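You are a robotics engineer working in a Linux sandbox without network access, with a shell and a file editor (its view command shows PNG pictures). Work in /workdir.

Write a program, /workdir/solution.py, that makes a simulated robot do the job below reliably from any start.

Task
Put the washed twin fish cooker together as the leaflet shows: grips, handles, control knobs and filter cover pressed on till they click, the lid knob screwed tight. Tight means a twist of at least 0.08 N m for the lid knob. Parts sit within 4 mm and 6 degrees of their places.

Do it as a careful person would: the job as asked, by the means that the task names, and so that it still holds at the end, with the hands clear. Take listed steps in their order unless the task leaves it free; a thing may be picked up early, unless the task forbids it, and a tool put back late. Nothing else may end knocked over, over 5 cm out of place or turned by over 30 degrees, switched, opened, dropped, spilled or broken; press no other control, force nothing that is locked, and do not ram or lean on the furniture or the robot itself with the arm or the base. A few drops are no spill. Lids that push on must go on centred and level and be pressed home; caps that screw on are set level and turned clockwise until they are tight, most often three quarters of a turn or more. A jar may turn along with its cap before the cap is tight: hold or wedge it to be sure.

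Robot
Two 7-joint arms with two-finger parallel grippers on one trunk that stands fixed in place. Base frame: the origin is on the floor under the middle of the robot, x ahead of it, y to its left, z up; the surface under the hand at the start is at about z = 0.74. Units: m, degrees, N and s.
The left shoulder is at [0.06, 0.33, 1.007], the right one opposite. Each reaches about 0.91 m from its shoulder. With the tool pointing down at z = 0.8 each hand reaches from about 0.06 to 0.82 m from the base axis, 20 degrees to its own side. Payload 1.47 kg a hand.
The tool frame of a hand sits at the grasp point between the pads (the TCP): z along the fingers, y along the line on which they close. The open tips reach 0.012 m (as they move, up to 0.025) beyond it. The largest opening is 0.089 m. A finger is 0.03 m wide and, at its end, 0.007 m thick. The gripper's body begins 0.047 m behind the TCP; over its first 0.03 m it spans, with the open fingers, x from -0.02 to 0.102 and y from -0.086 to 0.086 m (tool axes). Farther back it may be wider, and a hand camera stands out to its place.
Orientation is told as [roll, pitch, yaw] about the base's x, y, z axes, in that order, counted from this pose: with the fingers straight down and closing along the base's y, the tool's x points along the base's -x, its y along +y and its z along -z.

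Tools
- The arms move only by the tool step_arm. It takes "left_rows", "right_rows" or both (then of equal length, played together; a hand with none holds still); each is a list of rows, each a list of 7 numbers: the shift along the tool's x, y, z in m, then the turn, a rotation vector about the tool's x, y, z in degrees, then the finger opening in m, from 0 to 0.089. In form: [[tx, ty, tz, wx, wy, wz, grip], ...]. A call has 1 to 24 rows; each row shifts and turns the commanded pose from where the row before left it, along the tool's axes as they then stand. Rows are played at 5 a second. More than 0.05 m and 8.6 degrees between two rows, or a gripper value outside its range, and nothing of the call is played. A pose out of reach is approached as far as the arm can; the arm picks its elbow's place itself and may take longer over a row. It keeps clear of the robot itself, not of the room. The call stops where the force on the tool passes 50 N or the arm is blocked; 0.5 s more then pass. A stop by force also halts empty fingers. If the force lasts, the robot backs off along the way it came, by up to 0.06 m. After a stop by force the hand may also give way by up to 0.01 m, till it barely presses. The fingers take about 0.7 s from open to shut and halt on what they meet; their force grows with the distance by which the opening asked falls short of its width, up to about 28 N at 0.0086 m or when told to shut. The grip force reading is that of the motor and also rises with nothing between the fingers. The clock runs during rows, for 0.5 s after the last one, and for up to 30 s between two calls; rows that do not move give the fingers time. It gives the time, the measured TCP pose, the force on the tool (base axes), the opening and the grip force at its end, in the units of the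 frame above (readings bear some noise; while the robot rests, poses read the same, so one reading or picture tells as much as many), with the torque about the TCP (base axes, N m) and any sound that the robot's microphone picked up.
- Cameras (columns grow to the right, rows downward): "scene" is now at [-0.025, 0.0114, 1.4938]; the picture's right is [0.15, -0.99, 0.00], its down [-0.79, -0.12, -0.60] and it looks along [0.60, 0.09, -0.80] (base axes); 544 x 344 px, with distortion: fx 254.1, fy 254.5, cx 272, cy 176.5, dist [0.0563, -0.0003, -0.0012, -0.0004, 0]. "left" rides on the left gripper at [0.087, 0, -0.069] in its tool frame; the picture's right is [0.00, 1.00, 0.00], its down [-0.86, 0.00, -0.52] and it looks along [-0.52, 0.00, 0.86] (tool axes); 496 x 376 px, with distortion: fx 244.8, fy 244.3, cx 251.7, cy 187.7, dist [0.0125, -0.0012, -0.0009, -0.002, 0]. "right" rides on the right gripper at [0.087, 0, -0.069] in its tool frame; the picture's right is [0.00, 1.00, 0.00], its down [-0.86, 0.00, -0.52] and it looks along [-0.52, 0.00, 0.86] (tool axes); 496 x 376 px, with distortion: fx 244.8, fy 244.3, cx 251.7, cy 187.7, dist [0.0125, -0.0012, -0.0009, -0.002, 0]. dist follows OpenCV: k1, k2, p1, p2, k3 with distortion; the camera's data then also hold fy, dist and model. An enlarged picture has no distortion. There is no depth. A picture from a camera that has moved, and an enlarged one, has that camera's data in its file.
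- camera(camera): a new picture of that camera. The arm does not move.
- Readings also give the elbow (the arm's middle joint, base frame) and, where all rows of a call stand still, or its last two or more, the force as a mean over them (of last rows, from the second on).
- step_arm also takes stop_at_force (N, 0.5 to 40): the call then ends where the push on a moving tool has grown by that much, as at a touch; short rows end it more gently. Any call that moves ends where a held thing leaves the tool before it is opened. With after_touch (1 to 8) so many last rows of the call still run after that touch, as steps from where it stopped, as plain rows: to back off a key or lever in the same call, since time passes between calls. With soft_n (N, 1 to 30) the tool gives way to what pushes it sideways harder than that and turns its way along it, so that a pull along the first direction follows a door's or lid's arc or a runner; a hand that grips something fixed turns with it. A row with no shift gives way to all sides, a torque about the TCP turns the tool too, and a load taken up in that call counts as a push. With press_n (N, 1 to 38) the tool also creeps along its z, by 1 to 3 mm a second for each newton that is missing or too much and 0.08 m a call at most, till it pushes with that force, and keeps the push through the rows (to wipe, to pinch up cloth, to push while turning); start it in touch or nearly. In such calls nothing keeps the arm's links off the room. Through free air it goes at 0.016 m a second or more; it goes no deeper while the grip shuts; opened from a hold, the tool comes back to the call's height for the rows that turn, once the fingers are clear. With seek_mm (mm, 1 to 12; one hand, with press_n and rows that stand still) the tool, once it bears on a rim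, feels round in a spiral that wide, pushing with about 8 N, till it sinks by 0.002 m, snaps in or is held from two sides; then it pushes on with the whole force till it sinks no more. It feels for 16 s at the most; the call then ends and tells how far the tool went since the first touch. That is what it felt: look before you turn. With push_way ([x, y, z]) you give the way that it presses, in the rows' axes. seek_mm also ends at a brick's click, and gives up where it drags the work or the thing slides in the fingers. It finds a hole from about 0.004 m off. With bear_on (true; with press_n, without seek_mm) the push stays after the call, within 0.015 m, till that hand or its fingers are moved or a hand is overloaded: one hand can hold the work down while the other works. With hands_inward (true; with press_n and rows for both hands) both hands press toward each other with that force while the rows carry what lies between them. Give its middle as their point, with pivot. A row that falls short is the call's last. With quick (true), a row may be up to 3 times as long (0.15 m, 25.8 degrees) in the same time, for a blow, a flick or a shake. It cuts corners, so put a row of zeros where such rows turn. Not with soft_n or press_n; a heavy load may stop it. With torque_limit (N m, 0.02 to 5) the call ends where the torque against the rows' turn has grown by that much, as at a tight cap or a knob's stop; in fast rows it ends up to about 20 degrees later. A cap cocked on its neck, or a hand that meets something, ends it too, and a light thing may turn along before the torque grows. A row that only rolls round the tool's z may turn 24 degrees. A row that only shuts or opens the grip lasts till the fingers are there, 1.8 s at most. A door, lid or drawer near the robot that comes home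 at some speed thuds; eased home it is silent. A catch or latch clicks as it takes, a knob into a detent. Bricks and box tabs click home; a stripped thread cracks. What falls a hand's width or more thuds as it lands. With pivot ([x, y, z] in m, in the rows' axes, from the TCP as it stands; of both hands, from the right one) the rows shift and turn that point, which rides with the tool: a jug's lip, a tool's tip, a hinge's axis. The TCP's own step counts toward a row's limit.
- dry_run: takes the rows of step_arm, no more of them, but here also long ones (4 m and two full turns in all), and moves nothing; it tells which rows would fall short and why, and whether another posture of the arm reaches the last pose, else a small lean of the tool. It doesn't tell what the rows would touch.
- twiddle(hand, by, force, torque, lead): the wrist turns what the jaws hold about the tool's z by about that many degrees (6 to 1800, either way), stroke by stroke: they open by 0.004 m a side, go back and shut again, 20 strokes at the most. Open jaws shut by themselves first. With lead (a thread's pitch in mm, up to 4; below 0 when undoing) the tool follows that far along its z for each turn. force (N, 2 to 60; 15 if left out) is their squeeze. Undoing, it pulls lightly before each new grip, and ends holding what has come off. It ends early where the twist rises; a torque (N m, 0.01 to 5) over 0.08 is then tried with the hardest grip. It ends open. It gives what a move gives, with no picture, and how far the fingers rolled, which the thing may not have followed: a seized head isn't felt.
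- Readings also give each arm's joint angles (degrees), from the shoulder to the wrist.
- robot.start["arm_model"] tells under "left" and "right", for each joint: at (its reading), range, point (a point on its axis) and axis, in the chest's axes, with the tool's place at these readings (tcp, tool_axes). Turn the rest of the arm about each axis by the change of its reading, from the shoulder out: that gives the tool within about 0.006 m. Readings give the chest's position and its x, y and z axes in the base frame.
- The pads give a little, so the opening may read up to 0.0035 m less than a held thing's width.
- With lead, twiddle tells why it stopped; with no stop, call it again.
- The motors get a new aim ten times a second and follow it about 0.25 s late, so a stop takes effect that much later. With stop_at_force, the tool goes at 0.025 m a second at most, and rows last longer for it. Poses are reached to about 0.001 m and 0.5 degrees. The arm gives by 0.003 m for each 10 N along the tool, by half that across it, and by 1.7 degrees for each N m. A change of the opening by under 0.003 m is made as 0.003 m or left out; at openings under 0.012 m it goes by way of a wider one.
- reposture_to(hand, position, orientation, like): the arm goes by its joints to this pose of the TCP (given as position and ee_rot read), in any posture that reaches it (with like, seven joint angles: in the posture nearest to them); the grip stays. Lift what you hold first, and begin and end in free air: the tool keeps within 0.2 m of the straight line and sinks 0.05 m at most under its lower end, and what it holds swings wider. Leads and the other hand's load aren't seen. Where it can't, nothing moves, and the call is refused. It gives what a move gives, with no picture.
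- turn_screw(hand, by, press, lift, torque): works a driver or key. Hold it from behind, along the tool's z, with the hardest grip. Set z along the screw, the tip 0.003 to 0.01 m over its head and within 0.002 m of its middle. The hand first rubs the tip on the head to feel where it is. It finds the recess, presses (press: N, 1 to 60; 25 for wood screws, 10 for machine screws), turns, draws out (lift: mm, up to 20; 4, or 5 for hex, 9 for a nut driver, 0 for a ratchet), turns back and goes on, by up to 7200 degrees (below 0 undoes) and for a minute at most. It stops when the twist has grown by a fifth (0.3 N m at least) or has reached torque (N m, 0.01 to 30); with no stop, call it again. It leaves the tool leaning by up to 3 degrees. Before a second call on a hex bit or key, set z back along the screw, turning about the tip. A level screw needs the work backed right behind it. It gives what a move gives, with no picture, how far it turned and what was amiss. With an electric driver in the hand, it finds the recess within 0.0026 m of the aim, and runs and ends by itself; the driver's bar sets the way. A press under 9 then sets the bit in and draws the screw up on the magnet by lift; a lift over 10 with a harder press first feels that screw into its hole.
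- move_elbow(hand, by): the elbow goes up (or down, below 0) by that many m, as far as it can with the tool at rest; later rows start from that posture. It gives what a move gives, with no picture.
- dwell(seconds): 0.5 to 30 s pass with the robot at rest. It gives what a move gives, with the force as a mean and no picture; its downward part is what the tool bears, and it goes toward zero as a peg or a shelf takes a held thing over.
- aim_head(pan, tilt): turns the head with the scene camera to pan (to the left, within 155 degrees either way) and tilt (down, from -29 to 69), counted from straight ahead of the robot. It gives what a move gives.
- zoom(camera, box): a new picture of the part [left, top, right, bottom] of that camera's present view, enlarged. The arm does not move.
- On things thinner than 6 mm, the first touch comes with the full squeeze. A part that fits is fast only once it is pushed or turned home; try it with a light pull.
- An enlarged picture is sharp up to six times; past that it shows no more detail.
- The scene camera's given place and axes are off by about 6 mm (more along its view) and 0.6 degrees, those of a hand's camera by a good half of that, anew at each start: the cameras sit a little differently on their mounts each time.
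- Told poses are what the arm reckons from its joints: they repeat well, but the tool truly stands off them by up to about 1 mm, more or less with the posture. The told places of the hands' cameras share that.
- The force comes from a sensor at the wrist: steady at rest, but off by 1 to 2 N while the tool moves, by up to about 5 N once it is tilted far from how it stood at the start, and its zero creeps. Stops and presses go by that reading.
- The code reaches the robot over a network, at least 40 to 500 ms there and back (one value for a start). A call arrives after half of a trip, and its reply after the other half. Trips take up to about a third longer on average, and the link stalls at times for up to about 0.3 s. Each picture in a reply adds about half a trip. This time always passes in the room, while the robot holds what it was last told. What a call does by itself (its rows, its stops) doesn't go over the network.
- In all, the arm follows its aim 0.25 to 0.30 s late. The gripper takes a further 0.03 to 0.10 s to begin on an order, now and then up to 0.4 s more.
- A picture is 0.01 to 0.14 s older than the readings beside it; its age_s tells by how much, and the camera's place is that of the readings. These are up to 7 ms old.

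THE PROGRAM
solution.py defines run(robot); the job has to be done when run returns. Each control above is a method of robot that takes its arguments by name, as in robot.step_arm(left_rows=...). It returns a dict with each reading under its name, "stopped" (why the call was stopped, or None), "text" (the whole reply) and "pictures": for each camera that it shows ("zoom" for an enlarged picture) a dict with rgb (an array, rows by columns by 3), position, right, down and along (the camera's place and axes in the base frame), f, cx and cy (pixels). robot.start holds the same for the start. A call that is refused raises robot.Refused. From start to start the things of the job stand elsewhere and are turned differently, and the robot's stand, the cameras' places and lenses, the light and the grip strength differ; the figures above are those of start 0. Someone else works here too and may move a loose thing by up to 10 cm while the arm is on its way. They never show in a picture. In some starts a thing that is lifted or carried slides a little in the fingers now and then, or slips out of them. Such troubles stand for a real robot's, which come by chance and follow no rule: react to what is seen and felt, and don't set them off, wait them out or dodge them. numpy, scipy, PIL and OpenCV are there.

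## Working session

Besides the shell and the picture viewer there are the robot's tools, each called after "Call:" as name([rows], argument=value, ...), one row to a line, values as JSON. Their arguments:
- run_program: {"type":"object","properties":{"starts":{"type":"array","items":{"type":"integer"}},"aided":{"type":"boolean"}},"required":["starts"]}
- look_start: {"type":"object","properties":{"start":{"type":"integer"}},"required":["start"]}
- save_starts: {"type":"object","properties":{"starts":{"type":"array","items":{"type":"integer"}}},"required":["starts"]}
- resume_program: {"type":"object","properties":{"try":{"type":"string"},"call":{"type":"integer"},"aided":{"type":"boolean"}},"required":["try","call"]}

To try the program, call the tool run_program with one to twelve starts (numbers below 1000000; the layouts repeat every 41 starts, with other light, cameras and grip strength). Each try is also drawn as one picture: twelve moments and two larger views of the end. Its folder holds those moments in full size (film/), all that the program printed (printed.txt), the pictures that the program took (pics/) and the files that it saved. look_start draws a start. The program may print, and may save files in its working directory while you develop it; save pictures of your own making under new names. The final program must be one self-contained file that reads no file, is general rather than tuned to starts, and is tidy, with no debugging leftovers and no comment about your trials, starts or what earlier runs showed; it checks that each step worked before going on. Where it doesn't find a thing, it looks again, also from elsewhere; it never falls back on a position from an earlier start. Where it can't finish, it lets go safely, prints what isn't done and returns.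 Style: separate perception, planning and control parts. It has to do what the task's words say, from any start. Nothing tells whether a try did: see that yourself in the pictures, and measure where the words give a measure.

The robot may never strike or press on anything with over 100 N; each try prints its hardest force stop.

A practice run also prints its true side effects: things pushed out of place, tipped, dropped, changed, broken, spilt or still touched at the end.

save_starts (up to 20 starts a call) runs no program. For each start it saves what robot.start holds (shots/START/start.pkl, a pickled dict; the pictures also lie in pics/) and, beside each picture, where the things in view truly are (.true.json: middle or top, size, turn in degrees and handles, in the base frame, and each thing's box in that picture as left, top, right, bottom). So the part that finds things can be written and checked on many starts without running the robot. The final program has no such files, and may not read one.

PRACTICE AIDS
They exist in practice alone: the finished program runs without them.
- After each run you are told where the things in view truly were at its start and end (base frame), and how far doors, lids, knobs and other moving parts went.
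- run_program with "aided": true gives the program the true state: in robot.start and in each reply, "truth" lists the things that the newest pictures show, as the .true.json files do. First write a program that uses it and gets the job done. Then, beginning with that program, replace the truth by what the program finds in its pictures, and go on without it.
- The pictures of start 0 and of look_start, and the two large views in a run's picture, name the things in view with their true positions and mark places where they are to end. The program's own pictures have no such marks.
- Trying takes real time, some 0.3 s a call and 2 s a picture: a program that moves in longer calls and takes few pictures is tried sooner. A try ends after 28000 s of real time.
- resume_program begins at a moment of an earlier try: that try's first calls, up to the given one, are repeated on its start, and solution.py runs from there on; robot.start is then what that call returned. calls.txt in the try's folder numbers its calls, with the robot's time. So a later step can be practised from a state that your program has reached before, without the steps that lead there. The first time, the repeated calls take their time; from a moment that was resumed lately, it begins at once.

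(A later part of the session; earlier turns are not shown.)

```bash
cd /workdir; cat src/g_plan.py
```

```text
@dataclass
class Leg:
    """A stretch of a route: tool poses and postures, gone through by rows or in a swing of the joints."""
    tools: np.ndarray
    joints: np.ndarray
    swing: bool = False


class Router:
    """Finds routes for a hand with a given opening and load, which is (boxes, pose in the tool's frame)."""

    MARGIN, TIGHT, ELBOW_MARGIN, SKIM, HEADROOM = 0.014, 0.002, 0.012, 0.018, 0.03
    SWING_HEIGHT, CEILING = 1.02, 1.16
    BENDS = np.vstack([(0, 0), circle(0.15, count=8), circle(0.32, count=8), circle(0.55, count=8)])

    def __init__(self, arm, space, opening, load=None):
        self.arm, self.space, self.boxes, self.load = arm, space, gripper_boxes(opening), load
        self.pivot = apply(load[1], corners(load[0])).mean((0, 1)) if load else np.zeros(3)

    def clearance(self, tools, enough):
        result = self.space.clearance(tools, self.boxes, enough)
        if self.load:
            result = np.minimum(result, self.space.clearance(tools @ self.load[1], self.load[0], enough))
        return result

    def elbow_room(self, joints):
        return self.space.distance(self.arm.balls(joints)).min(1) - Arm.BALL

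    def footing(self, joints):
        """The room that is left if the elbow strays: with the upper arm upright, rows may take it either way."""
        room = self.space.distance(self.arm.balls(joints)[:, :4]).min(1) - Arm.BALL
        return (room - 0.12 * ramp(np.abs(joints[..., 1]), 16, 8)).min()

    def _passable(self, joints, start):
        """Whether the arm keeps its limits and its distance, or at least gets no nearer to anything than it is."""
        room = min(self.ELBOW_MARGIN, self.elbow_room(start)[0] - 2 * MM)
        return (self.arm.allows(joints) | ~self.arm.allows(start)).all() and self.elbow_room(joints).min() >= room

    def _glide(self, joints, tools, margin):
        if self.clearance(tools, max(margin, 0) + MM).min() < margin:
            return None
        postures = self.arm.track(joints, tools)
        arrives = gap(self.arm.tools(postures[-1])[0], tools[-1])[0] < 3 * MM
        safe = self._passable(postures, joints) and self.footing(postures) >= min(0, self.footing(joints) - 0.01)
        return Leg(tools, postures) if arrives and safe else None

    def _chain(self, joints, stretches):
        legs = []
        for tools, margin in stretches:
            leg = self._glide(legs[-1].joints[-1] if legs else joints, tools, margin)
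            if leg is None:
                return None
            legs.append(leg)
        return legs

    def _margin_at(self, tool):
        return min(self.clearance(tool, self.MARGIN)[0] - 0.5 * MM, self.TIGHT)

    def reachable(self, tools, *ends):
        spare = min(0.012, *self.arm.solve(np.array(ends))[1]) - 1e-4
        return self.arm.within_reach(tools, self.pivot, spare)

    def straight(self, joints, start, goal):
        tools = np.array([*self.reachable(between(start, goal), start, goal)[:-1], goal])
        return self._chain(joints, [(tools, min(self._margin_at(start), self._margin_at(goal)))])

    def _lift(self, start, goal, height, inset=0.0):
        """The tops over start and goal, and the stretches up from the one and down to the other.

        An inset moves the tops toward the robot's middle, away from the wall.
        """
        tops, ways = [], []
        for end in (start, goal):
            rise = max(height - end[2, 3], 0)
            knee = raised(end, min(rise, 0.07))
            tops.append(shifted(raised(end, rise), (0, -np.sign(end[1, 3]) * inset * (rise > 0.1), 0)))
            ways.append(np.array([end, *self.reachable([*between(end, knee), *between(knee, tops[-1])], start, goal)]))
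        return tops, (ways[0][1:], self._margin_at(start)), (ways[1][::-1], self._margin_at(goal))

    def by_rows(self, joints, start, goal):
        """Up, across as low as it is safe, and down."""
        for height in np.arange(min(max(start[2, 3] + 0.02, goal[2, 3]), self.CEILING - MM), self.CEILING, 0.015):
            tops, up, down = self._lift(start, goal, height)
            across = self.reachable(self.arm.arc(*tops), start, goal)
            if self.clearance(across, self.MARGIN).min() >= self.MARGIN:
                return self._chain(joints, [up, (across, self.TIGHT), down])
        return None

    def _courses(self, start, goal):
        """Bent ways across, first those that keep the load over the bare table and away from its edges."""
        tools = np.array([start, *self.arm.arc(start, goal, 40)])
        share = np.linspace(0, 1, len(tools))[:, None]
        shifts = np.array([3 * share * (1 - share) * ((1 - share) * a + share * b)
                           for a, b in itertools.product(self.BENDS, repeat=2)])
        points = (tools @ np.r_[self.pivot, 1])[:, :2] + shifts
        reach = np.linalg.norm(tools[:, :2, 3] + shifts - self.arm.shoulder[:2], axis=-1)
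        below, about_it = (self.space.tops(points, margin + np.ptp(self.load[0]) / 3, self.SWING_HEIGHT) - MAT_TOP
                           for margin in (0.012, 0.085))
        risks = (1 + 8 * ramp(below, 0, 0.08) + 3 * ramp(about_it, 0.05, 0.15)
                 + 20 * (self.space.tops(points, -0.05, TABLE_TOP) < TABLE_TOP - 0.01)
                 + 20 * (ramp(reach, 0.68, 0.76) + ramp(reach, 0.26, 0.19)))
        costs = ((risks[:, 1:] + risks[:, :-1]) * np.linalg.norm(np.diff(points, axis=1), axis=-1)).sum(1)
        for best in np.argsort(costs)[[0, 1, 3, 7, 15, 31]]:
            yield np.array([shifted(tool, (*shift, 0)) for tool, shift in zip(tools, shifts[best])])

    def _lowered(self, tools):
        """Close poses along the course, as low as one can pass in the open, over its first and last pose.

        A long load may sag in the fingers, so it gets headroom over tall things.
        """
        heights, lowest = np.arange(TABLE_TOP, self.CEILING, 0.005), []
        for tool in tools:
            column = np.array([raised(tool, height - tool[2, 3]) for height in heights])
            open_above = np.convolve(self.clearance(column, self.SKIM) < self.SKIM, np.ones(22))[21:] == 0
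            lowest.append(heights[open_above].min(initial=self.CEILING))
            hang = tool[2, 3] - apply(tool @ self.load[1], corners(self.load[0]))[..., 2].min()
            lowest[-1] += self.HEADROOM * (np.ptp(self.load[0]) > 0.1) * ramp(lowest[-1] - hang - TABLE_TOP, 0.04, 0.11)
        lowest[0], lowest[-1] = max(lowest[0], tools[0, 2, 3] + 0.01), max(lowest[-1], tools[-1, 2, 3] + 0.02)
        along = np.r_[0, np.cumsum(np.linalg.norm(np.diff(tools[:, :2, 3], axis=0), axis=1))]
        heights = (lowest - 1.5 * np.maximum(np.abs(along - along[:, None]) - 0.015, 0)).max(1)
        tools = np.array([raised(tool, height - tool[2, 3]) for tool, height in zip(tools, heights)])
        return np.concatenate([tools[:1], *(between(a, b) for a, b in itertools.pairwise(tools))])

    def skimming(self, joints, start, goal):
        """A route on which the load would take least harm from a fall, or None."""
        for course in self._courses(start, goal) if np.linalg.norm((start - goal)[:2, 3]) > 0.06 else ():
            across = self._lowered(course)
            up, down = self._lift(start, goal, across[0, 2, 3])[1], self._lift(start, goal, across[-1, 2, 3])[2]
            legs = self._chain(joints, [up, (self.reachable(across, start, goal), self.MARGIN / 2), down])
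            if legs:
                return legs
        return None

    def _swing(self, start, goal):
        joints = np.linspace(start, goal, int(np.abs(goal - start).max() / 4) + 2)
        tools = self.arm.tools(joints)
        gaps = self.clearance(tools, 2 * self.MARGIN)
        least = max(min(gaps[0], gaps[-1]) - 3 * MM, min(self.TIGHT, gaps[0] - MM))
        clear = gaps.min() >= least and self._passable(joints, start)
        return Leg(tools, joints, True) if clear else None

    def by_swing(self, joints, start, goal):
        """Up, over by the joints, which sets the posture anew, and down."""
        for rise, inset in ((0, 0), (0, 0.12), (0.07, 0)):
            _, up, down = self._lift(start, goal, self.SWING_HEIGHT + rise, inset)
            first = self._chain(joints, [up])
            if first is None:
                continue
            risen = first[0].joints[-1]
            for swivel in self.arm.swivels:
                posture = self.arm.solve(down[0][0], swivel)[0][0]
                last = self.arm.allows(posture) and self.footing(posture) >= 0 and self._chain(posture, [down])
                if not last:
                    continue
                vias = [np.r_[via[:6], (risen[6] + posture[6]) / 2] for via in self.arm.vias]
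                for stops in [[risen, posture]] + [[risen, via, posture] for via in vias]:
                    swings = [self._swing(a, b) for a, b in itertools.pairwise(stops)]
                    if all(swings):
                        swings[-1].tools[-1] = down[0][0]
                        return first + swings + last
        return None

    def route(self, joints, start, goal):
        """The legs from start to goal, or None. The last leg comes down from above the goal."""
        distance, angle = gap(start, goal)
        sideways = np.linalg.norm((start - goal)[:2, 3])
        ways = [self.by_rows, self.by_swing] if self.load or distance < 0.1 else [self.by_swing, self.by_rows]
        if angle < 45 and sideways < 0.01 + 0.8 * abs(start[2, 3] - goal[2, 3]) and sideways < 0.08:
            ways.insert(0, self.straight)
        return next(filter(None, (way(joints, start, goal) for way in ways)), None)

    def detour(self, joints, start, goal):
        """A route that begins with a step out of a tight place, and if need be with a swing from there, or None."""
        ways = [-start[:3, 2], UP, *(np.r_[way, rise] for rise in (0.4, 0) for way in circle(1, count=8))]
        lines = (between(start, shifted(start, distance * unit(way)), 0.01)
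                 for distance, way in itertools.product((0.03, 0.08), ways))
        steps = list(filter(None, (self._chain(joints, [(line, self._margin_at(start))]) for line in lines)))
        swings = (step + [self._swing(step[0].joints[-1], via)] for step in steps for via in self.arm.vias)
        for first in filter(all, itertools.chain(steps, swings)):
            rest = self.route(first[-1].joints[-1], first[-1].tools[-1], goal)
            if rest:
                return first + rest
        return None


@dataclass(eq=False)
class Grasp:
    """The tool's pose in a thing's frame. Askew pads don't lie flat on its faces."""
    hold: np.ndarray
    width: float
    cost: float
    pinch: Pinch
    askew: bool

    @property
    def seated(self):
        """The hold when the thing is in its seat."""
        return rolled_holds(self)[-1] if self.pinch.slant else self.hold


@functools.cache
def grasps_of(kind):
    """All the ways to take a kind of thing by its pinches. A thin one may be nipped with the pads' corners."""
    result, itself = [], Space([(kind.shape.boxes, np.eye(4))])
    for pinch in kind.pinches:
        frame = flat(*np.array(pinch.centre) * MM, pinch.yaw) @ pose(rotation=turn((1, 0, 0), pinch.slant + pinch.roll))
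        xs, zs = np.meshgrid(np.linspace(-0.45, 0.45, 7) * pinch.length, np.linspace(-0.48, 0.48, 20) * pinch.height)
        pitches = (0, -15, 15, -30, 30) if pinch.slant else (-5, 5, *range(-180, 180, 10))
        for roll in (0,) if pinch.slant or pinch.length < 10 else (0, -12, 12):
            width = (pinch.width + pinch.height * np.sin(np.radians(abs(roll)))) * MM
            found = []
            for pitch, flip in itertools.product(pitches, (0, 180)):
                sine, cosine = np.sin(np.radians(pitch)), np.cos(np.radians(pitch))
                aside, ahead = xs * cosine - zs * sine, -xs * sine - zs * cosine
                tool = frame @ pose(rotation=turn((0, 1, 0), pitch) @ turn((1, 0, 0), roll) @ turn(UP, flip)) @ DOWN
                askew = bool(pitch if pinch.slant else roll)
                least = 0.18 if pinch.height < 10 and abs(sine) > 0.4 else max(0.25, 4 / pinch.height)
                deepest = max(ahead.max() + 2, 7)
                for bite in [(7 - 15 * abs(sine)) / cosine] if pinch.slant else np.arange(-12, deepest, 2):
                    covered = ((np.abs(aside) < 15) & (ahead < bite)).mean()
                    if covered > least:
                        cost = 3 * (1 - covered) + 1.5 * askew + 0.02 * np.hypot(*pinch.offset(kind.pinches[0])[:2])
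                        hold = tool @ pose((0, 0, bite * MM - tip_reach(width)))
                        found.append(Grasp(hold, width, cost, pinch, askew))
            gaps = itself.clearance([grasp.hold for grasp in found], gripper_boxes(width + 4 * MM), 2 * MM)
            result += [grasp for grasp, room in zip(found, gaps) if room > 1.2 * MM or pinch.slant]
    return result


def takes_beside(kind, grasp):
    """The grasps from the top that leave room for a given one and can stand the thing on the table, the best first."""
    giving, result = Space([(gripper_boxes(grasp.width + play), grasp.hold) for play in (0, 0.012)]), []
    takes = [take for take in grasps_of(kind) if take.hold[2, 2] < -0.999 and take.width < 0.076
             and take.hold[2, 3] - tip_reach(take.width) > 1.5 * MM]
    for width in {take.width for take in takes}:
        group = [take for take in takes if take.width == width]
        gaps = [giving.clearance([take.hold for take in group], gripper_boxes(width + play), 4 * MM)
                for play in (0, 0.012)]
        result += itertools.compress(group, np.min(gaps, 0) > 2.5 * MM)
    return sorted(result, key=lambda take: take.cost)


def about_flange(grasp, angle):
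    """A turn about the edge of the flange that a slanted pinch holds, which lowers the far side."""
    frame = flat(*np.array(grasp.pinch.centre) * MM, grasp.pinch.yaw)
    return about(apply(frame, np.array([0, 15.7, 16.6]) * MM), turn(frame[:3, 0], angle))


def rolled_holds(grasp):
    """The holds that the tool passes through as it rolls a slanted pinch upright."""
    return np.array([about_flange(grasp, angle) @ grasp.hold for angle in np.linspace(0, abs(grasp.pinch.slant), 6)])


@dataclass
class Transfer:
    """A plan to take a thing with a hand and to set it down in a place, or to pass it to the other hand."""
    hand: object
    grasp: Grasp
    opening: float
    place: np.ndarray
    final: bool = False
    taken_by: Grasp = None


@dataclass
class Nudge:
    """A plan to push a thing into the open with the shut fingertips, which go straight from a start to an end."""
    hand: object
    start: np.ndarray
    end: np.ndarray


class Planner:
    """Chooses hands, grasps and places from what is known of the scene."""

    HOVER = 0.045
    BERTH = np.array([[-0.015], [0.015]])
    TRUNK = np.array([[(-0.2, -0.3, 0), (0.01, 0.3, 0.98)], [(-0.3, -0.06, 0.98), (-0.17, 0.06, 1.45)],
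                      [(-0.2, -0.08, 1.45), (0, 0.08, 1.6)]])
< truncated lines 282-357 >
...(costs[i], grasps[i], openings[i]) for i in np.argsort(costs) if np.isfinite(costs[i])]

    def seatings(self, thing, step, seat):
        """The ways in which the assembling hand can set the thing on its seat, as (cost, grasp, place)."""
        grasps = [grasp for grasp in grasps_of(thing.kind) if not grasp.askew
                  and not grasp.pinch.offset(thing.kind.pinches[0]).any()
                  and (step.joint != SCREWS or grasp.hold[2, 2] < -0.999)]
        holds = [grasp.seated for grasp in grasps]
        hand, result = self.hands[0], []
        for yaw in np.arange(0, 360, max(thing.kind.period, 60)):
            place = raised(seat, step.drop * MM) @ flat(0, 0, 0, yaw)
            costs = self.rate(hand, thing, place, grasps, step.hover, holds)[0]
            if thing.kind is POT:
                costs += self.rate(hand, thing, raised(place, step.hover), grasps, 0.07)[0] / 4
            result += [(cost, grasp, place) for cost, grasp in zip(costs, grasps) if np.isfinite(cost)]
        return sorted(result, key=lambda way: way[0] + way[1].cost)

    def regrip(self, things):
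        """The assembling hand's best grip on one of the mounted things, as (thing, hold, opening), or None."""
        ways = []
        for thing in things:
            grasps = [grasp for grasp in grasps_of(thing.kind) if not grasp.askew]
            holds = [grasp.seated for grasp in grasps]
            costs, openings = self.rate(self.hands[0], thing, thing.pose, grasps, holds=holds)
            costs += [grasp.cost for grasp in grasps]
            best = costs.argmin()
            ways.append((costs[best], thing, holds[best], min(openings[best], grasps[best].width + 0.012)))
        cost, *way = min(ways, key=lambda way: way[0])
        return way if np.isfinite(cost) else None

    def can_carry(self, hand, thing, grasp, place, detours=False):
        """Whether there are routes to the thing and, with it, on to the place."""
        space, start = Space(self.bodies(hand, thing)), thing.pose @ grasp.hold
        router = Router(hand.arm, space, grasp.width, (thing.boxes, inverse(grasp.hold)))
        joints, goal = hand.joints, place @ grasp.hold
        if thing.base is not hand:
            hover = start @ pose((0, 0, -self.HOVER))
            legs = Router(hand.arm, Space(self.bodies(hand)), min(grasp.width + 0.022, WIDEST)).route(
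                hand.arm.solve(hand.home)[0][0], hand.home, hover)
            if not legs:
                return False
            joints = hand.arm.track(legs[-1].joints[-1], between(hover, start))[-1]
        ways = [router.route] + [router.skimming] * (not thing.kind.stand) + [router.detour] * detours
        return any(way(joints, start, goal) for way in ways)

    def direct(self, thing, step, seatings, choosy):
        """A transfer by the assembling hand straight to the seat. A choosy one shuns awkward grasps and detours."""
        hand, limit = self.hands[0], 1.5 * seatings[0][0] + seatings[0][1].cost + (3 if choosy else np.inf)
        grasps = list(dict.fromkeys(grasp for _, grasp, _ in seatings))
        picks = {grasp: (cost, opening) for cost, grasp, opening in self.picks(hand, thing, grasps)}
        ways = [(picks[grasp][0] + 1.5 * cost, grasp, place) for cost, grasp, place in seatings if grasp in picks]
        ways = sorted(ways, key=lambda way: way[0])[:12]
        attempts = [(*way, False) for way in ways] + [(*way, True) for way in ways[:2] if not choosy]
        for cost, grasp, place, detours in attempts:
            if cost < limit and self.can_carry(hand, thing, grasp, raised(place, step.hover), detours):
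                return Transfer(hand, grasp, picks[grasp][1], place, final=True)
        return None

    def spots(self, hand, thing, rest):
        """Free places on the table within the reach of this hand and the assembling one, the best first."""
        reaches = [self.hands[0].arm.shoulder[:2], hand.arm.shoulder[:2]]
        grid = [point for point in itertools.product(np.arange(0.2, 0.8, 0.025), np.arange(-0.4, 0.9, 0.025))
                if all(0.24 < np.linalg.norm(point - shoulder) < 0.75 for shoulder in reaches)]
        places = np.array([flat(x, y, MAT_TOP, yaw) for x, y in grid for yaw in range(0, 360, 30)])
        points = apply(rest, corners(thing.boxes).reshape(-1, 3))
        column = np.array([[points.min(0), points.max(0) + 0.1 * UP]])
        room = self.standing_things(hand, thing).clearance(places, column, 0.05)
        feet = corners(column)[0, ::2] @ places[:, :3, :3].transpose(0, 2, 1) + places[:, None, :3, 3]
        free = (room > 0.012) & self.scene.on_table(0.5 * (feet + feet.mean(1, keepdims=True)), 0.025).all(1)
        places, room, feet = places[free], room[free], feet[free]
        if not len(places):
            return places
        depths = self.scene.mat_depths(np.linspace(feet, feet[:, (1, 3, 0, 2)], 6))
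        even = (depths.min((0, 2)) > 0.01) | (depths.max((0, 2)) < -0.01)
        places[:, 2, 3] = np.where(depths.max((0, 2)) > 0, MAT_TOP, TABLE_TOP)
        places = places @ rest
        costs = (3 * np.linalg.norm(places[:, :2, 3] - thing.middle[:2], axis=1) + 2 * ramp(room, 0.05, 0.01)
                 + ~even * 0.15 / np.ptp(column[..., :2]) - 0.08 * (places[:, :3, :3] * thing.pose[:3, :3]).sum((1, 2))
                 + sum(~self.scene.on_table(feet, margin).all(1) for margin in (-0.015, 0.015, 0.05))
                 + sum(3 * ramp(np.linalg.norm(places[:, :2, 3] - shoulder, axis=1), 0.58, 0.75)
                       for shoulder in reaches))
        return places[np.argsort(costs)]

    def staging(self, hand, thing, picks, rest, onward, leads_on=lambda: True):
        """A transfer that lays the thing down in the given rest where the assembling hand has an onward grasp."""
        picks = [pick for pick in picks if (rest @ pick[1].hold)[2, 2] < -0.3][:80]
        grasps, tried = [pick[1] for pick in picks], []
        for place in self.spots(hand, thing, rest)[:800] if picks else ():
            if len(tried) > 30 or any(alike(place, other, 0.03, 20) for other in tried):
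                continue
            costs = self.rate(hand, thing, place, grasps)[0] + [pick[0] for pick in picks]
            if not np.isfinite(costs.min()) or self.rate(self.hands[0], thing, place, onward)[0].min() > 2.5:
                continue
            _, grasp, opening = picks[costs.argmin()]
            if self.can_carry(hand, thing, grasp, raised(place, 0.02)):
                with thing.supposed_at(place):
                    if leads_on():
                        return Transfer(hand, grasp, opening, place)
            tried.append(place)
        return None

    def standing(self, hand, thing, picks, step, seatings):
        """A transfer that stands the thing upright where the assembling hand can take it to its seat."""
        if thing.kind.stand:
            return None
        onward = [grasp for grasp in dict.fromkeys(grasp for _, grasp, _ in seatings)
                  if apply(grasp.hold, corners(gripper_boxes(grasp.width)))[..., 2].min() > 1.2 * MM]
        return self.staging(hand, thing, picks, np.eye(4), onward[:30],
                            lambda: self.direct(thing, step, seatings, True))

    def shifting(self, hand, thing, picks):
        """A transfer that lays a leaning or toppled thing down as it is, where it can be taken from its top.

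        One that needs a stand is laid down as it would lean without.
        """
        attitude = tumbled(*thing.kind.tumbles[0]) if thing.kind.stand else thing.pose[:3, :3]
        rest = pose(-UP * (corners(thing.boxes) @ attitude[2]).min(), attitude)
        onward = [grasp for grasp in grasps_of(thing.kind)
                  if grasp.hold[2, 2] < -0.75 and (rest @ grasp.hold)[2, 2] < -0.7]
        return self.staging(hand, thing, picks, rest, onward) if onward and tilt_of(rest) > 5 else None

    def passing(self, giver, thing, picks):
        """A transfer that holds an overturned thing out to the other hand, which takes it from its top."""
        taker = self.other(giver)
        across = unit(taker.arm.shoulder - giver.arm.shoulder)
        meeting = (giver.arm.shoulder + taker.arm.shoulder) / 2 + (0.42, 0, 0.07)
        pairs = [(cost + take.cost, grasp, opening, take) for cost, grasp, opening in picks[:200]
                 for take in takes_beside(thing.kind, grasp)[:3]]
        for _, grasp, opening, take in sorted(pairs, key=lambda pair: pair[0])[:40]:
            line = unit(grasp.hold[:3, 2] - take.hold[:3, 2])
            for spin in range(0, 360, 30):
                place = pose(meeting, turn(across, spin) @ Rotation.align_vectors([across], [line])[0].as_matrix())
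                if all(self.can_pose(hand, thing, place @ hold @ pose((0, 0, -back)))
                       for hand, hold in ((giver, grasp.hold), (taker, take.hold)) for back in (0, 0.1)):
                    if self.can_carry(giver, thing, grasp, place):
                        return Transfer(giver, grasp, opening, place, taken_by=take)
        return None

    def can_pose(self, hand, thing, tool):
        joints, slack = hand.arm.solve(tool)
        router = Router(hand.arm, Space(self.bodies(hand, thing)), WIDEST)
        return (slack[0] > 0.02 and hand.arm.allows(joints)[0] and abs(joints[0, 6]) < 130
                and router.clearance(tool, 0.03)[0] > 0.025 and router.elbow_room(joints)[0] > 0.025)

    def slides(self, thing):
        """How the thing can slide on what it lies on, as (heading, length, place), to the most open places first."""
        around, standing, result = self.scene.space(thing), self.standing_things(self.hands[0], thing), []
        below = around.tops(thing.middle[None], 0, thing.bottom + 4 * MM)[0]
        floor = max(min(below, thing.bottom + 8 * MM), TABLE_TOP)
        level, lengths = thing.grounded(thing.kind.at_rest(thing.pose), floor), np.arange(0, 0.15, 0.01)
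        for yaw in heading(level[:, np.abs(level[2, :3]).argmin()]) + np.arange(0, 360, 15):
            places = np.array([shifted(level, length * turn(UP, yaw)[:, 0]) for length in lengths])
            points = np.array([apply(place, corners(thing.hull)[0]) for place in places])
            depths = self.scene.mat_depths(points)
            room = np.minimum(standing.clearance(pose(4 * MM * UP) @ places, thing.boxes, 2 * MM),
                              np.where(floor < MAT_TOP - MM, -depths.max(1), 1))
            borne = around.tops(points, 0, floor + 0.01).min(1) > floor - 0.01
            free = np.cumprod((room > np.maximum.accumulate(room) - 1.5 * MM) & borne)
            for i in np.flatnonzero(free * self.scene.on_table(points, 0.02).all(1))[3::2]:
                column = np.array([[points[i].min(0), points[i].max(0) + 0.1 * UP]])
                cost = (3 * ramp(standing.clearance(np.eye(4), column, 0.1)[0], 0.1, 0) + 5 * lengths[i]
                        + (depths[i].min() < 5 * MM) * ramp(depths[i].max(), -0.025, 0))
                result.append((cost, yaw, lengths[i], places[i]))
        return [slide for _, *slide in sorted(result, key=lambda slide: slide[0])]

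    def pushing(self, hand, thing, yaw, length, floor):
        """A way for a hand to push the thing that far along a heading, on a floor at that height, or None."""
        way, boxes, itself = turn(UP, yaw)[:, 0], gripper_boxes(0), Space([(thing.boxes, thing.pose)])
        lying = Space([(thing.boxes, thing.grounded(thing.kind.at_rest(thing.pose), floor))])
        router = Router(hand.arm, Space(self.bodies(hand, thing)), 0)
        leans = [turn((*axis, 0), lean) for lean in (0, 20, 40, 58) for axis in circle(1, count=8 if lean else 1)]
        for lean, rise, spin in itertools.product(leans, (3 * MM, 0.011), (90, 270, 0, 180)):
            tool = pose(rotation=turn(UP, yaw) @ lean @ turn(UP, spin)) @ DOWN
            tips = apply(tool, corners(boxes[:2]).reshape(-1, 3))
            tool = shifted(tool, (*thing.middle[:2], floor + rise) - tips[tips[:, 2] < tips[:, 2].min() + MM].mean(0))
            line = np.array([shifted(tool, -back * way) for back in np.arange(0, np.ptp(thing.boxes) + 0.03, 2 * MM)])
            gaps = itself.clearance(line, boxes, 6 * MM)
            if max(gaps.min(), lying.clearance(line, boxes, MM).min()) > -3 * MM or gaps[-1] < 3 * MM:
                continue
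            start = line[np.flatnonzero(gaps < 3 * MM)[-1] + 1]
            end = shifted(start, (length + 4 * MM) * way)
            way_in = between(raised(start, self.HOVER), start)
            path = np.array([raised(start, self.HOVER), *way_in, *between(start, end, 0.01), raised(end, self.HOVER)])
            joints, slacks = hand.arm.solve(path)
            if (min(router.clearance(path, 3 * MM).min(), itself.clearance(way_in, boxes, 3 * MM).min()) > 2 * MM
                    and hand.arm.allows(joints).all() and slacks.min() > 0.01 and np.abs(joints[:, 6]).max() < 150
                    and router.elbow_room(joints).min() > Router.ELBOW_MARGIN
                    and router.route(hand.arm.solve(hand.home)[0][0], hand.home, path[0])):
                return Nudge(hand, start, end)
        return None

    def nudging(self, thing):
        """A push that takes the thing to where a hand can grip it well, or None."""
        barred, sound = [], [grasp for grasp in grasps_of(thing.kind) if grasp.cost < 1.8 or grasp.pinch.slant]
        for yaw, length, place in self.slides(thing):
            with thing.supposed_at(place):
                if barred.count(yaw) > 2 or not any(self.picks(hand, thing, sound) for hand in self.hands):
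                    continue
            for hand in self.hands:
                if plan := self.pushing(hand, thing, yaw, length, thing.lowest(place)):
                    return plan
            barred.append(yaw)
        return None

    def transfer(self, thing, step, seat, choosy):
        """The next transfer that brings the thing to its seat, or nearer to it. If there is none, a nudge."""
        seatings = self.seatings(thing, step, seat)
        if not seatings:
            raise Setback(f"the seat of the {thing.kind.name} is out of reach")
        choosy = choosy and not thing.kind.stand
        plan = None if choosy and tilt_of(thing.pose) > 5 else self.direct(thing, step, seatings, choosy)
        if plan:
            return plan
        options = [(hand, picks) for hand in self.hands if (picks := self.picks(hand, thing, grasps_of(thing.kind)))]
        options.sort(key=lambda option: option[1][0][0])
        for hand, picks in options:
            plan = plan or self.standing(hand, thing, picks, step, seatings)
        plan = plan or self.direct(thing, step, seatings, False)
        for way, (hand, picks) in itertools.product((self.shifting, self.passing), options):
            plan = plan or way(hand, thing, picks)
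        plan = plan or self.nudging(thing)
        if plan is None:
            raise Setback(f"no hand can take the {thing.kind.name} where it lies")
        return plan
```

View /workdir/runs/046_start302/film.png

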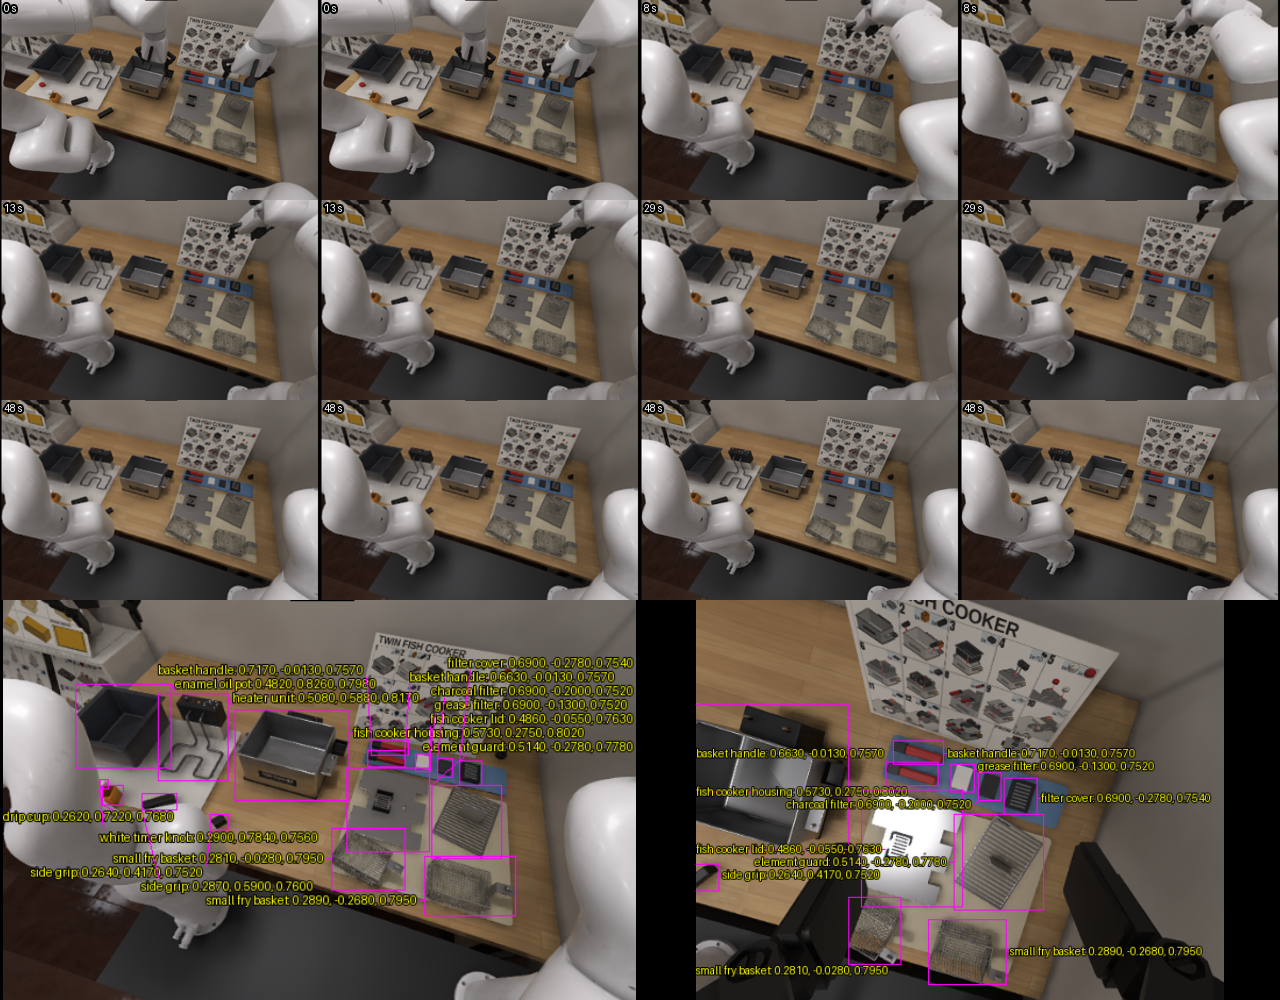

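```bash
cd /workdir; sed -n 278,360p src/g_plan.py; cat runs/046_start302/pics/010_right.json | head -c 1500; echo; cat devhooks.py | head -120
```

```text
    HOVER = 0.045
    BERTH = np.array([[-0.015], [0.015]])
    TRUNK = np.array([[(-0.2, -0.3, 0), (0.01, 0.3, 0.98)], [(-0.3, -0.06, 0.98), (-0.17, 0.06, 1.45)],
                      [(-0.2, -0.08, 1.45), (0, 0.08, 1.6)]])
    SHOULDER = np.array([[(-x, -y, low), (x, y, 0.07)] for x, y, low in
                         ((0.06, 0.06, -0.4), (0.115, 0.045, -0.1), (0.088, 0.088, -0.1), (0.045, 0.115, -0.1))])

    def __init__(self, scene, hands):
        self.scene, self.hands = scene, hands

    def other(self, hand):
        return self.hands[self.hands[0] is hand]

    def berth(self, hand, thing):
        """What to add to a thing's boxes: the helping hand keeps well off the cooker."""
        return self.BERTH * (hand is not self.hands[0] and thing.stack[0].kind is HOUSING)

    def bodies(self, hand, without=None, parked=True):
        """What is in a hand's way, with the other arm parked or as it is."""
        result = [(thing.boxes + self.berth(hand, thing), thing.pose)
                  for thing in self.scene.parts + self.scene.fixtures if not thing.borne_by([without])]
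        result += [(self.SHOULDER, pose(each.arm.shoulder)) for each in self.hands]
        other = self.other(hand)
        joints = other.arm.solve(other.home)[0] if parked else other.joints
        return result + [(self.TRUNK, np.eye(4)), *other.arm.bodies(joints, other.width)]

    def standing_things(self, hand, without):
        """What rises over the mats."""
        return Space([(thing.boxes + self.berth(hand, thing) / 2, thing.pose)
                      for thing in self.scene.parts + self.scene.fixtures
                      if not thing.borne_by([without]) and thing.corners[:, 2].max() > MAT_TOP + 4 * MM])

    def router(self, hand):
        load = hand.load and (hand.load.boxes, hand.load.offset)
        return Router(hand.arm, Space(self.bodies(hand, hand.load, False)), hand.width, load)

    def rate(self, hand, thing, place, grasps, rise=0.01, holds=None):
        """What each grasp costs with the thing in a place (inf if it won't do), and the best opening for it."""
        tools = place @ np.reshape([grasp.hold for grasp in grasps] if holds is None else holds, (-1, 4, 4))
        costs, openings = np.full(len(grasps), np.inf), np.zeros(len(grasps))
        tilts = np.degrees(np.arccos(np.clip(-tools[:, 2, 2], -1, 1)))
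        usable = np.flatnonzero(tilts < 76)
        if not len(usable):
            return costs, openings
        lifted = tools[usable].copy()
        lifted[:, 2, 3] += rise
        joints, slacks = hand.arm.solve(lifted)
        costs[usable] = np.where(hand.arm.allows(joints) & (slacks > 3 * MM), (tilts[usable] / 30) ** 2
                                 + ramp(slacks, 0.02, 0) + 1.5 * ramp(np.abs(joints[:, 6]), 120, 167), np.inf)
        bodies = self.bodies(hand, thing)
        around, with_thing = Space(bodies), Space(bodies + [(thing.boxes, place)])
        widths = np.array([grasp.width for grasp in grasps])
        for width in set(widths):
            group = np.flatnonzero(np.isfinite(costs) & (widths == width))
            if len(group):
                shut = around.clearance(tools[group], gripper_boxes(width), 3 * MM)
                costs[group] += np.where(shut > 1.2 * MM, ramp(shut, 3 * MM, 0) * 2, np.inf)
            group = group[np.isfinite(costs[group])]
            if len(group):
                choices = np.unique(np.minimum(width + np.array([5, 8, 13, 22]) * MM, WIDEST))
                way_in = tools[group, None] @ np.array([pose((0, 0, -back)) for back in (0, 0.02, *[self.HOVER] * 3)])
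                way_in[..., 2, 3] += (0, 0, 0, 0.035, 0.08)
                gaps = np.array([with_thing.clearance(way_in, gripper_boxes(opening), 6 * MM).reshape(-1, 5).min(1)
                                 for opening in choices])
                best = (np.minimum(gaps, 3 * MM) + 0.3 * gaps + 0.01 * choices[:, None]).argmax(0)
                room, openings[group] = gaps[best, np.arange(len(group))], choices[best]
                costs[group] += np.where(room > 1.2 * MM, ramp(room, 3 * MM, 0) * 2
                                         + ramp(openings[group] - width, 13 * MM, 3 * MM), np.inf)
        usable = np.flatnonzero(np.isfinite(costs))
        if len(usable):
            postures = [hand.arm.solve(tools[usable] @ pose((0, 0, -back)))[0] for back in (0, self.HOVER)]
            room = np.min([around.distance(hand.arm.balls(joints)).min(1) for joints in postures], 0) - Arm.BALL
            costs[usable] += np.where(room > Router.ELBOW_MARGIN, ramp(room, 0.04, 0), np.inf)
        return costs, openings

    def picks(self, hand, thing, grasps):
        """The grasps that can take the thing where it lies, as (cost, grasp, opening), the best first."""
        costs, openings = self.rate(hand, thing, thing.pose, grasps)
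        costs = costs + [grasp.cost + thing.failures(grasp) for grasp in grasps]
        return [(costs[i], grasps[i], openings[i]) for i in np.argsort(costs) if np.isfinite(costs[i])]

    def seatings(self, thing, step, seat):
        """The ways in which the assembling hand can set the thing on its seat, as (cost, grasp, place)."""
{"position": [0.6776, -0.1396, 1.189], "right": [0.2932, -0.956, -0.0021], "down": [-0.9546, -0.293, 0.0539], "along": [-0.0521, -0.0138, -0.9986], "f": 244.8, "cx": 251.7, "cy": 187.7, "fy": 244.3, "dist": [0.0125, -0.0012, -0.0009, -0.002, 0], "model": "radial", "age_s": 0.035}
import sys,time,pickle,traceback; sys.path.insert(0,'/workdir')
import dev
KINDS={k.name:k for k in PARTS+[TABLE,WIDE_MAT,NARROW_MAT,LEAFLET,WALL,UNSEEN,STAND,FINISHED_LID]}
TN={'housing':'fish cooker housing','pot':'enamel oil pot','heater':'heater unit','guard':'element guard','basket':'small fry basket','lid':'fish cooker lid','finished lid':'fish cooker lid','red knob':'red heat knob','white knob':'white timer knob','handle':'basket handle'}
class D: rec=None; crew=None; fitter=None; log=None; looks=None; truth=[]; t0=time.time()
def T(*a):
    D.log.write(f"{D.rec._n-1:4d} {D.crew.link.readings.get('clock',0) if D.crew else 0:5.0f} "+' '.join(str(x) for x in a)+'\n'); D.log.flush()
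def mmv(v,d=1): return '('+' '.join(f'{x/MM:.{d}f}' for x in v)+')'
def ps(p): return f"{mmv(p[:3,3],0)}y{yaw_of(p):.0f}t{tilt_of(p):.0f}"
def dv(a,b,frame=None):
    d=difference(a,b); R=np.eye(3) if frame is None else frame[:3,:3].T
    return mmv(R@d[:3])+'['+' '.join(f'{x:.1f}' for x in np.degrees(R@d[3:]))+']'
def terr(th):
    c=[t for t in D.truth if t['name']==TN.get(th.kind.name,th.kind.name)]
    if not c: return ''
    b=th.boxes; m=apply(th.pose,(b[:,0].min(0)+b[:,1].max(0))/2)
    t=min(c,key=lambda t:np.linalg.norm(m-t['centre']))
    return f"ERR{mmv(m-t['centre'],0)}y{wrapped(yaw_of(th.pose)-t['yaw'],max(th.kind.period,1)):.0f}t{tilt_of(th.pose):.0f}/{t['tilt']}"
def snap():
    c=D.crew; al=c.scene.parts+c.scene.fixtures
    return dict(things=[(t.kind.name,t.pose,al.index(t.base) if isinstance(t.base,Thing) else None,t.seat) for t in al],n=len(c.scene.parts),
        mounts=[h.camera.pose for h in (c.left,c.right)],told=D.told,open=[h.opening for h in (c.left,c.right)],mounted=[al.index(t) for t in D.fitter.mounted] if D.fitter else [],clicked=[al.index(t) for t in D.fitter.clicked_on] if D.fitter else [])
def keep(tag,views): pickle.dump((tag,D.rec._n-1,[(getattr(v,'n',0),getattr(v,'side','scene'),getattr(v,'width',0)) for v in views],snap()),D.looks); D.looks.flush()
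def hook(cls,name):
    def deco(f):
        old=getattr(cls,name); setattr(cls,name,lambda self,*a,**k:f(old,self,*a,**k))
    return deco
@hook(Link,'picture')
def _(old,self,*a):
    p=old(self,*a); t=D.rec.last.get('truth') or []; D.truth=t.get('things',[]) if isinstance(t,dict) else t; return p
@hook(Link,'call')
def _(old,self,tool,**k):
    if len(D.setbacks)>int(OPTS.get('cap',9)) or time.time()-D.t0>int(OPTS.get('secs',3000)): raise KeyError('dev cap')
    r=old(self,tool,**k)
    ex=[l[:150] for l in r['text'].split('\n') if not l.startswith(('left_','right_','chest','head','clock','stops so','left joints','right joints','hardest press'))]
    h=D.crew.right if 'right_rows' in k or k.get('hand')=='right' else D.crew.left
    o={a:b for a,b in k.items() if a in('press_n','seek_mm','by')}
    if ex or o: T('   >',tool,o or '',mmv(h.pose[:3,3]),'F',h.read('wrist_force').tolist(),'w',round(h.width/MM,1),ex)
    return r
@hook(Hand,'look')
def _(old,self,*a):
    v=old(self,*a); v.n=D.rec._n-1; v.side=self.side; v.width=self.width; return v
@hook(Scene,'measure')
def _(old,self,thing,views,*a):
    b=thing.pose; s=old(self,thing,views,*a); T('  measure',thing.kind.name,f'{s:.2f}',ps(thing.pose),dv(thing.pose,b),terr(thing)); keep('measure '+thing.kind.name,views); return s
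@hook(Scene,'sight')
def _(old,self,kind,*a,**k):
    t=time.time(); r=old(self,kind,*a,**k); T('  sight',kind.name,f'{r[1]:.2f}',r[0] and ps(r[0].pose),f'{time.time()-t:.1f}s'); return r
@hook(Scene,'refind')
def _(old,self,thing,views,radius,fallen=False):
    t=time.time()
    if fallen: keep(f'prehunt {radius} '+thing.kind.name,views)
    r=old(self,thing,views,radius,fallen)
    if fallen: T('  HUNT',radius,thing.kind.name,f'{r:.2f}',ps(thing.pose),terr(thing),f'{time.time()-t:.0f}s'); keep('hunt '+thing.kind.name,views)
    return r
@hook(Scene,'sits')
def _(old,self,t,*a):
    b=t.pose; r=old(self,t,*a); T('  sits',r,f'{D.share:.2f}',dv(t.pose,b)); return r
@hook(Router,'skimming')
def _(old,self,j,a,b):
    t=time.time(); r=old(self,j,a,b)
    if np.linalg.norm((a-b)[:2,3])>0.06: T('  skim',r and f"len {np.linalg.norm(np.diff(r[1].tools[:,:2,3],axis=0),axis=1).sum():.2f}/{np.linalg.norm((a-b)[:2,3]):.2f}",f'{time.time()-t:.1f}s')
    return r
_fb=fit_best
def fit_best(*a):
    D.share=_fb(*a); return D.share
@hook(Fitter,'shift')
def _(old,self,part,thing,*a):
    T(' SHIFT',part.kind.name,'by',thing.kind.name,dv(thing.pose,thing.due)); return old(self,part,thing,*a)
@hook(Scene,'survey_table')
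def _(old,self,views):
    old(self,views); T(' table',f'{D.share:.2f}',ps(self.all(TABLE)[0].pose))
@hook(Scene,'gauge')
def _(old,self,t,views,*a):
    b=t.pose; s=old(self,t,views,*a); par=t.base if isinstance(t.base,Thing) else self.all(HOUSING)[0]
    T('  near' if a else '  gauge',f"{t.kind.name} {D.share:.2f} {dv(t.pose,b)}{terr(t)}",*(['due',dv(t.pose,t.due,par.pose)] if t.seat is not None else [])); keep('gauge '+t.kind.name,views); return s
@hook(Scene,'gauge_load')
def _(old,self,hand,views):
    t=hand.load; b=t.pose; r=old(self,hand,views); T('  load',f'{r:.2f}',dv(t.pose,b,hand.pose),terr(t)); keep('load '+t.kind.name,views); return r
@hook(Planner,'transfer')
def _(old,self,thing,*a):
    t=time.time(); p=('nudge' in OPTS and thing.kind not in BULKY and getattr(D,'rng',None) and D.rng.random()<float(OPTS['nudge']) and self.nudging(thing)) or old(self,thing,*a)
    if isinstance(p,Nudge): T(' plan NUDGE',p.hand.side,ps(p.start),ps(p.end),f'{time.time()-t:.1f}s'); return p
    u=thing.pose@p.grasp.hold
    T(' plan',p.hand.side,'FINAL' if p.final else 'pass' if p.taken_by else 'stage','hold',ps(p.grasp.hold),'tilt',round(180-tilt_of(u)),f'open {p.opening/MM:.0f}/{p.grasp.width/MM:.0f}','to',ps(p.place),f'{time.time()-t:.1f}s'); return p
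@hook(Fitter,'lower')
def _(old,self,hand,thing,step,base,*a):
    r=old(self,hand,thing,step,base,*a); T('  landed',r,dv(thing.pose,base.pose@thing.seat,base.pose)); return r
@hook(Hand,'hold')
def _(old,self,thing):
    old(self,thing)
    if thing: T('  gripped',f'{self.width/MM:.1f}',self.read('finger_force'),self.read('wrist_force').tolist())
@hook(Lookout,'calibrate')
def _(old,self,views):
    old(self,views)
    for h,t in zip(self.crew.planner.hands,D.told): T(' mount',h.side,dv(h.camera.pose,t))
@hook(Fitter,'mount')
def _(old,self,step):
    k=17 if step is LID_BACK_ON else len(self.mounted); D.fitter=self
    if k>=int(OPTS.get('upto',99)): raise KeyError('dev stop')
    T('STEP',k,step.part.name,f'real {time.time()-D.t0:.0f}s'); pickle.dump(snap(),open(f'state_{k}.pkl','wb')); old(self,step)
def _init(self,*a):
    Exception.__init__(self,*a); T('SETBACK',str(a[0])[:200]); D.setbacks.append(f'{len(D.fitter.mounted) if D.fitter else -1}:{str(a[0])[:50]}')
Setback.__init__=_init
@hook(Crew,'__init__')
def _(old,self,robot):
    if 'resume' in OPTS:
        now=robot.start; robot.start=dev.calls(OPTS.get('origin',OPTS['resume']))[0][2]
    old(self,robot); D.crew=self; D.told=[h.camera.pose for h in (self.left,self.right)]
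    if 'resume' in OPTS:
        s=pickle.load(open(dev.folder(OPTS['resume'])+f"/state_{OPTS['step']}.pkl",'rb')); D.state=s
        self.link.readings=now if 'left_position' in now else robot.dwell(seconds=0.5)
        al=[Thing(KINDS[n],p) for n,p,b,st in s['things']]
        for t,(n,p,b,st) in zip(al,s['things']): t.seat=st; t.attach(None if b is None else al[b])
        self.scene.parts,self.scene.fixtures=al[:s['n']],al[s['n']:]; D.mounted=[al[i] for i in s['mounted']]; D.clicked=[al[i] for i in s['clicked']]
        for h,m,o in zip((self.left,self.right),s['mounts'],s['open']): h.camera.pose=m; h.opening=o
if 'resume' in OPTS:
    Lookout.survey=lambda self:None
    @hook(Fitter,'__init__')
    def _(old,self,*a): old(self,*a); self.mounted=D.mounted; self.clicked_on=D.clicked
```

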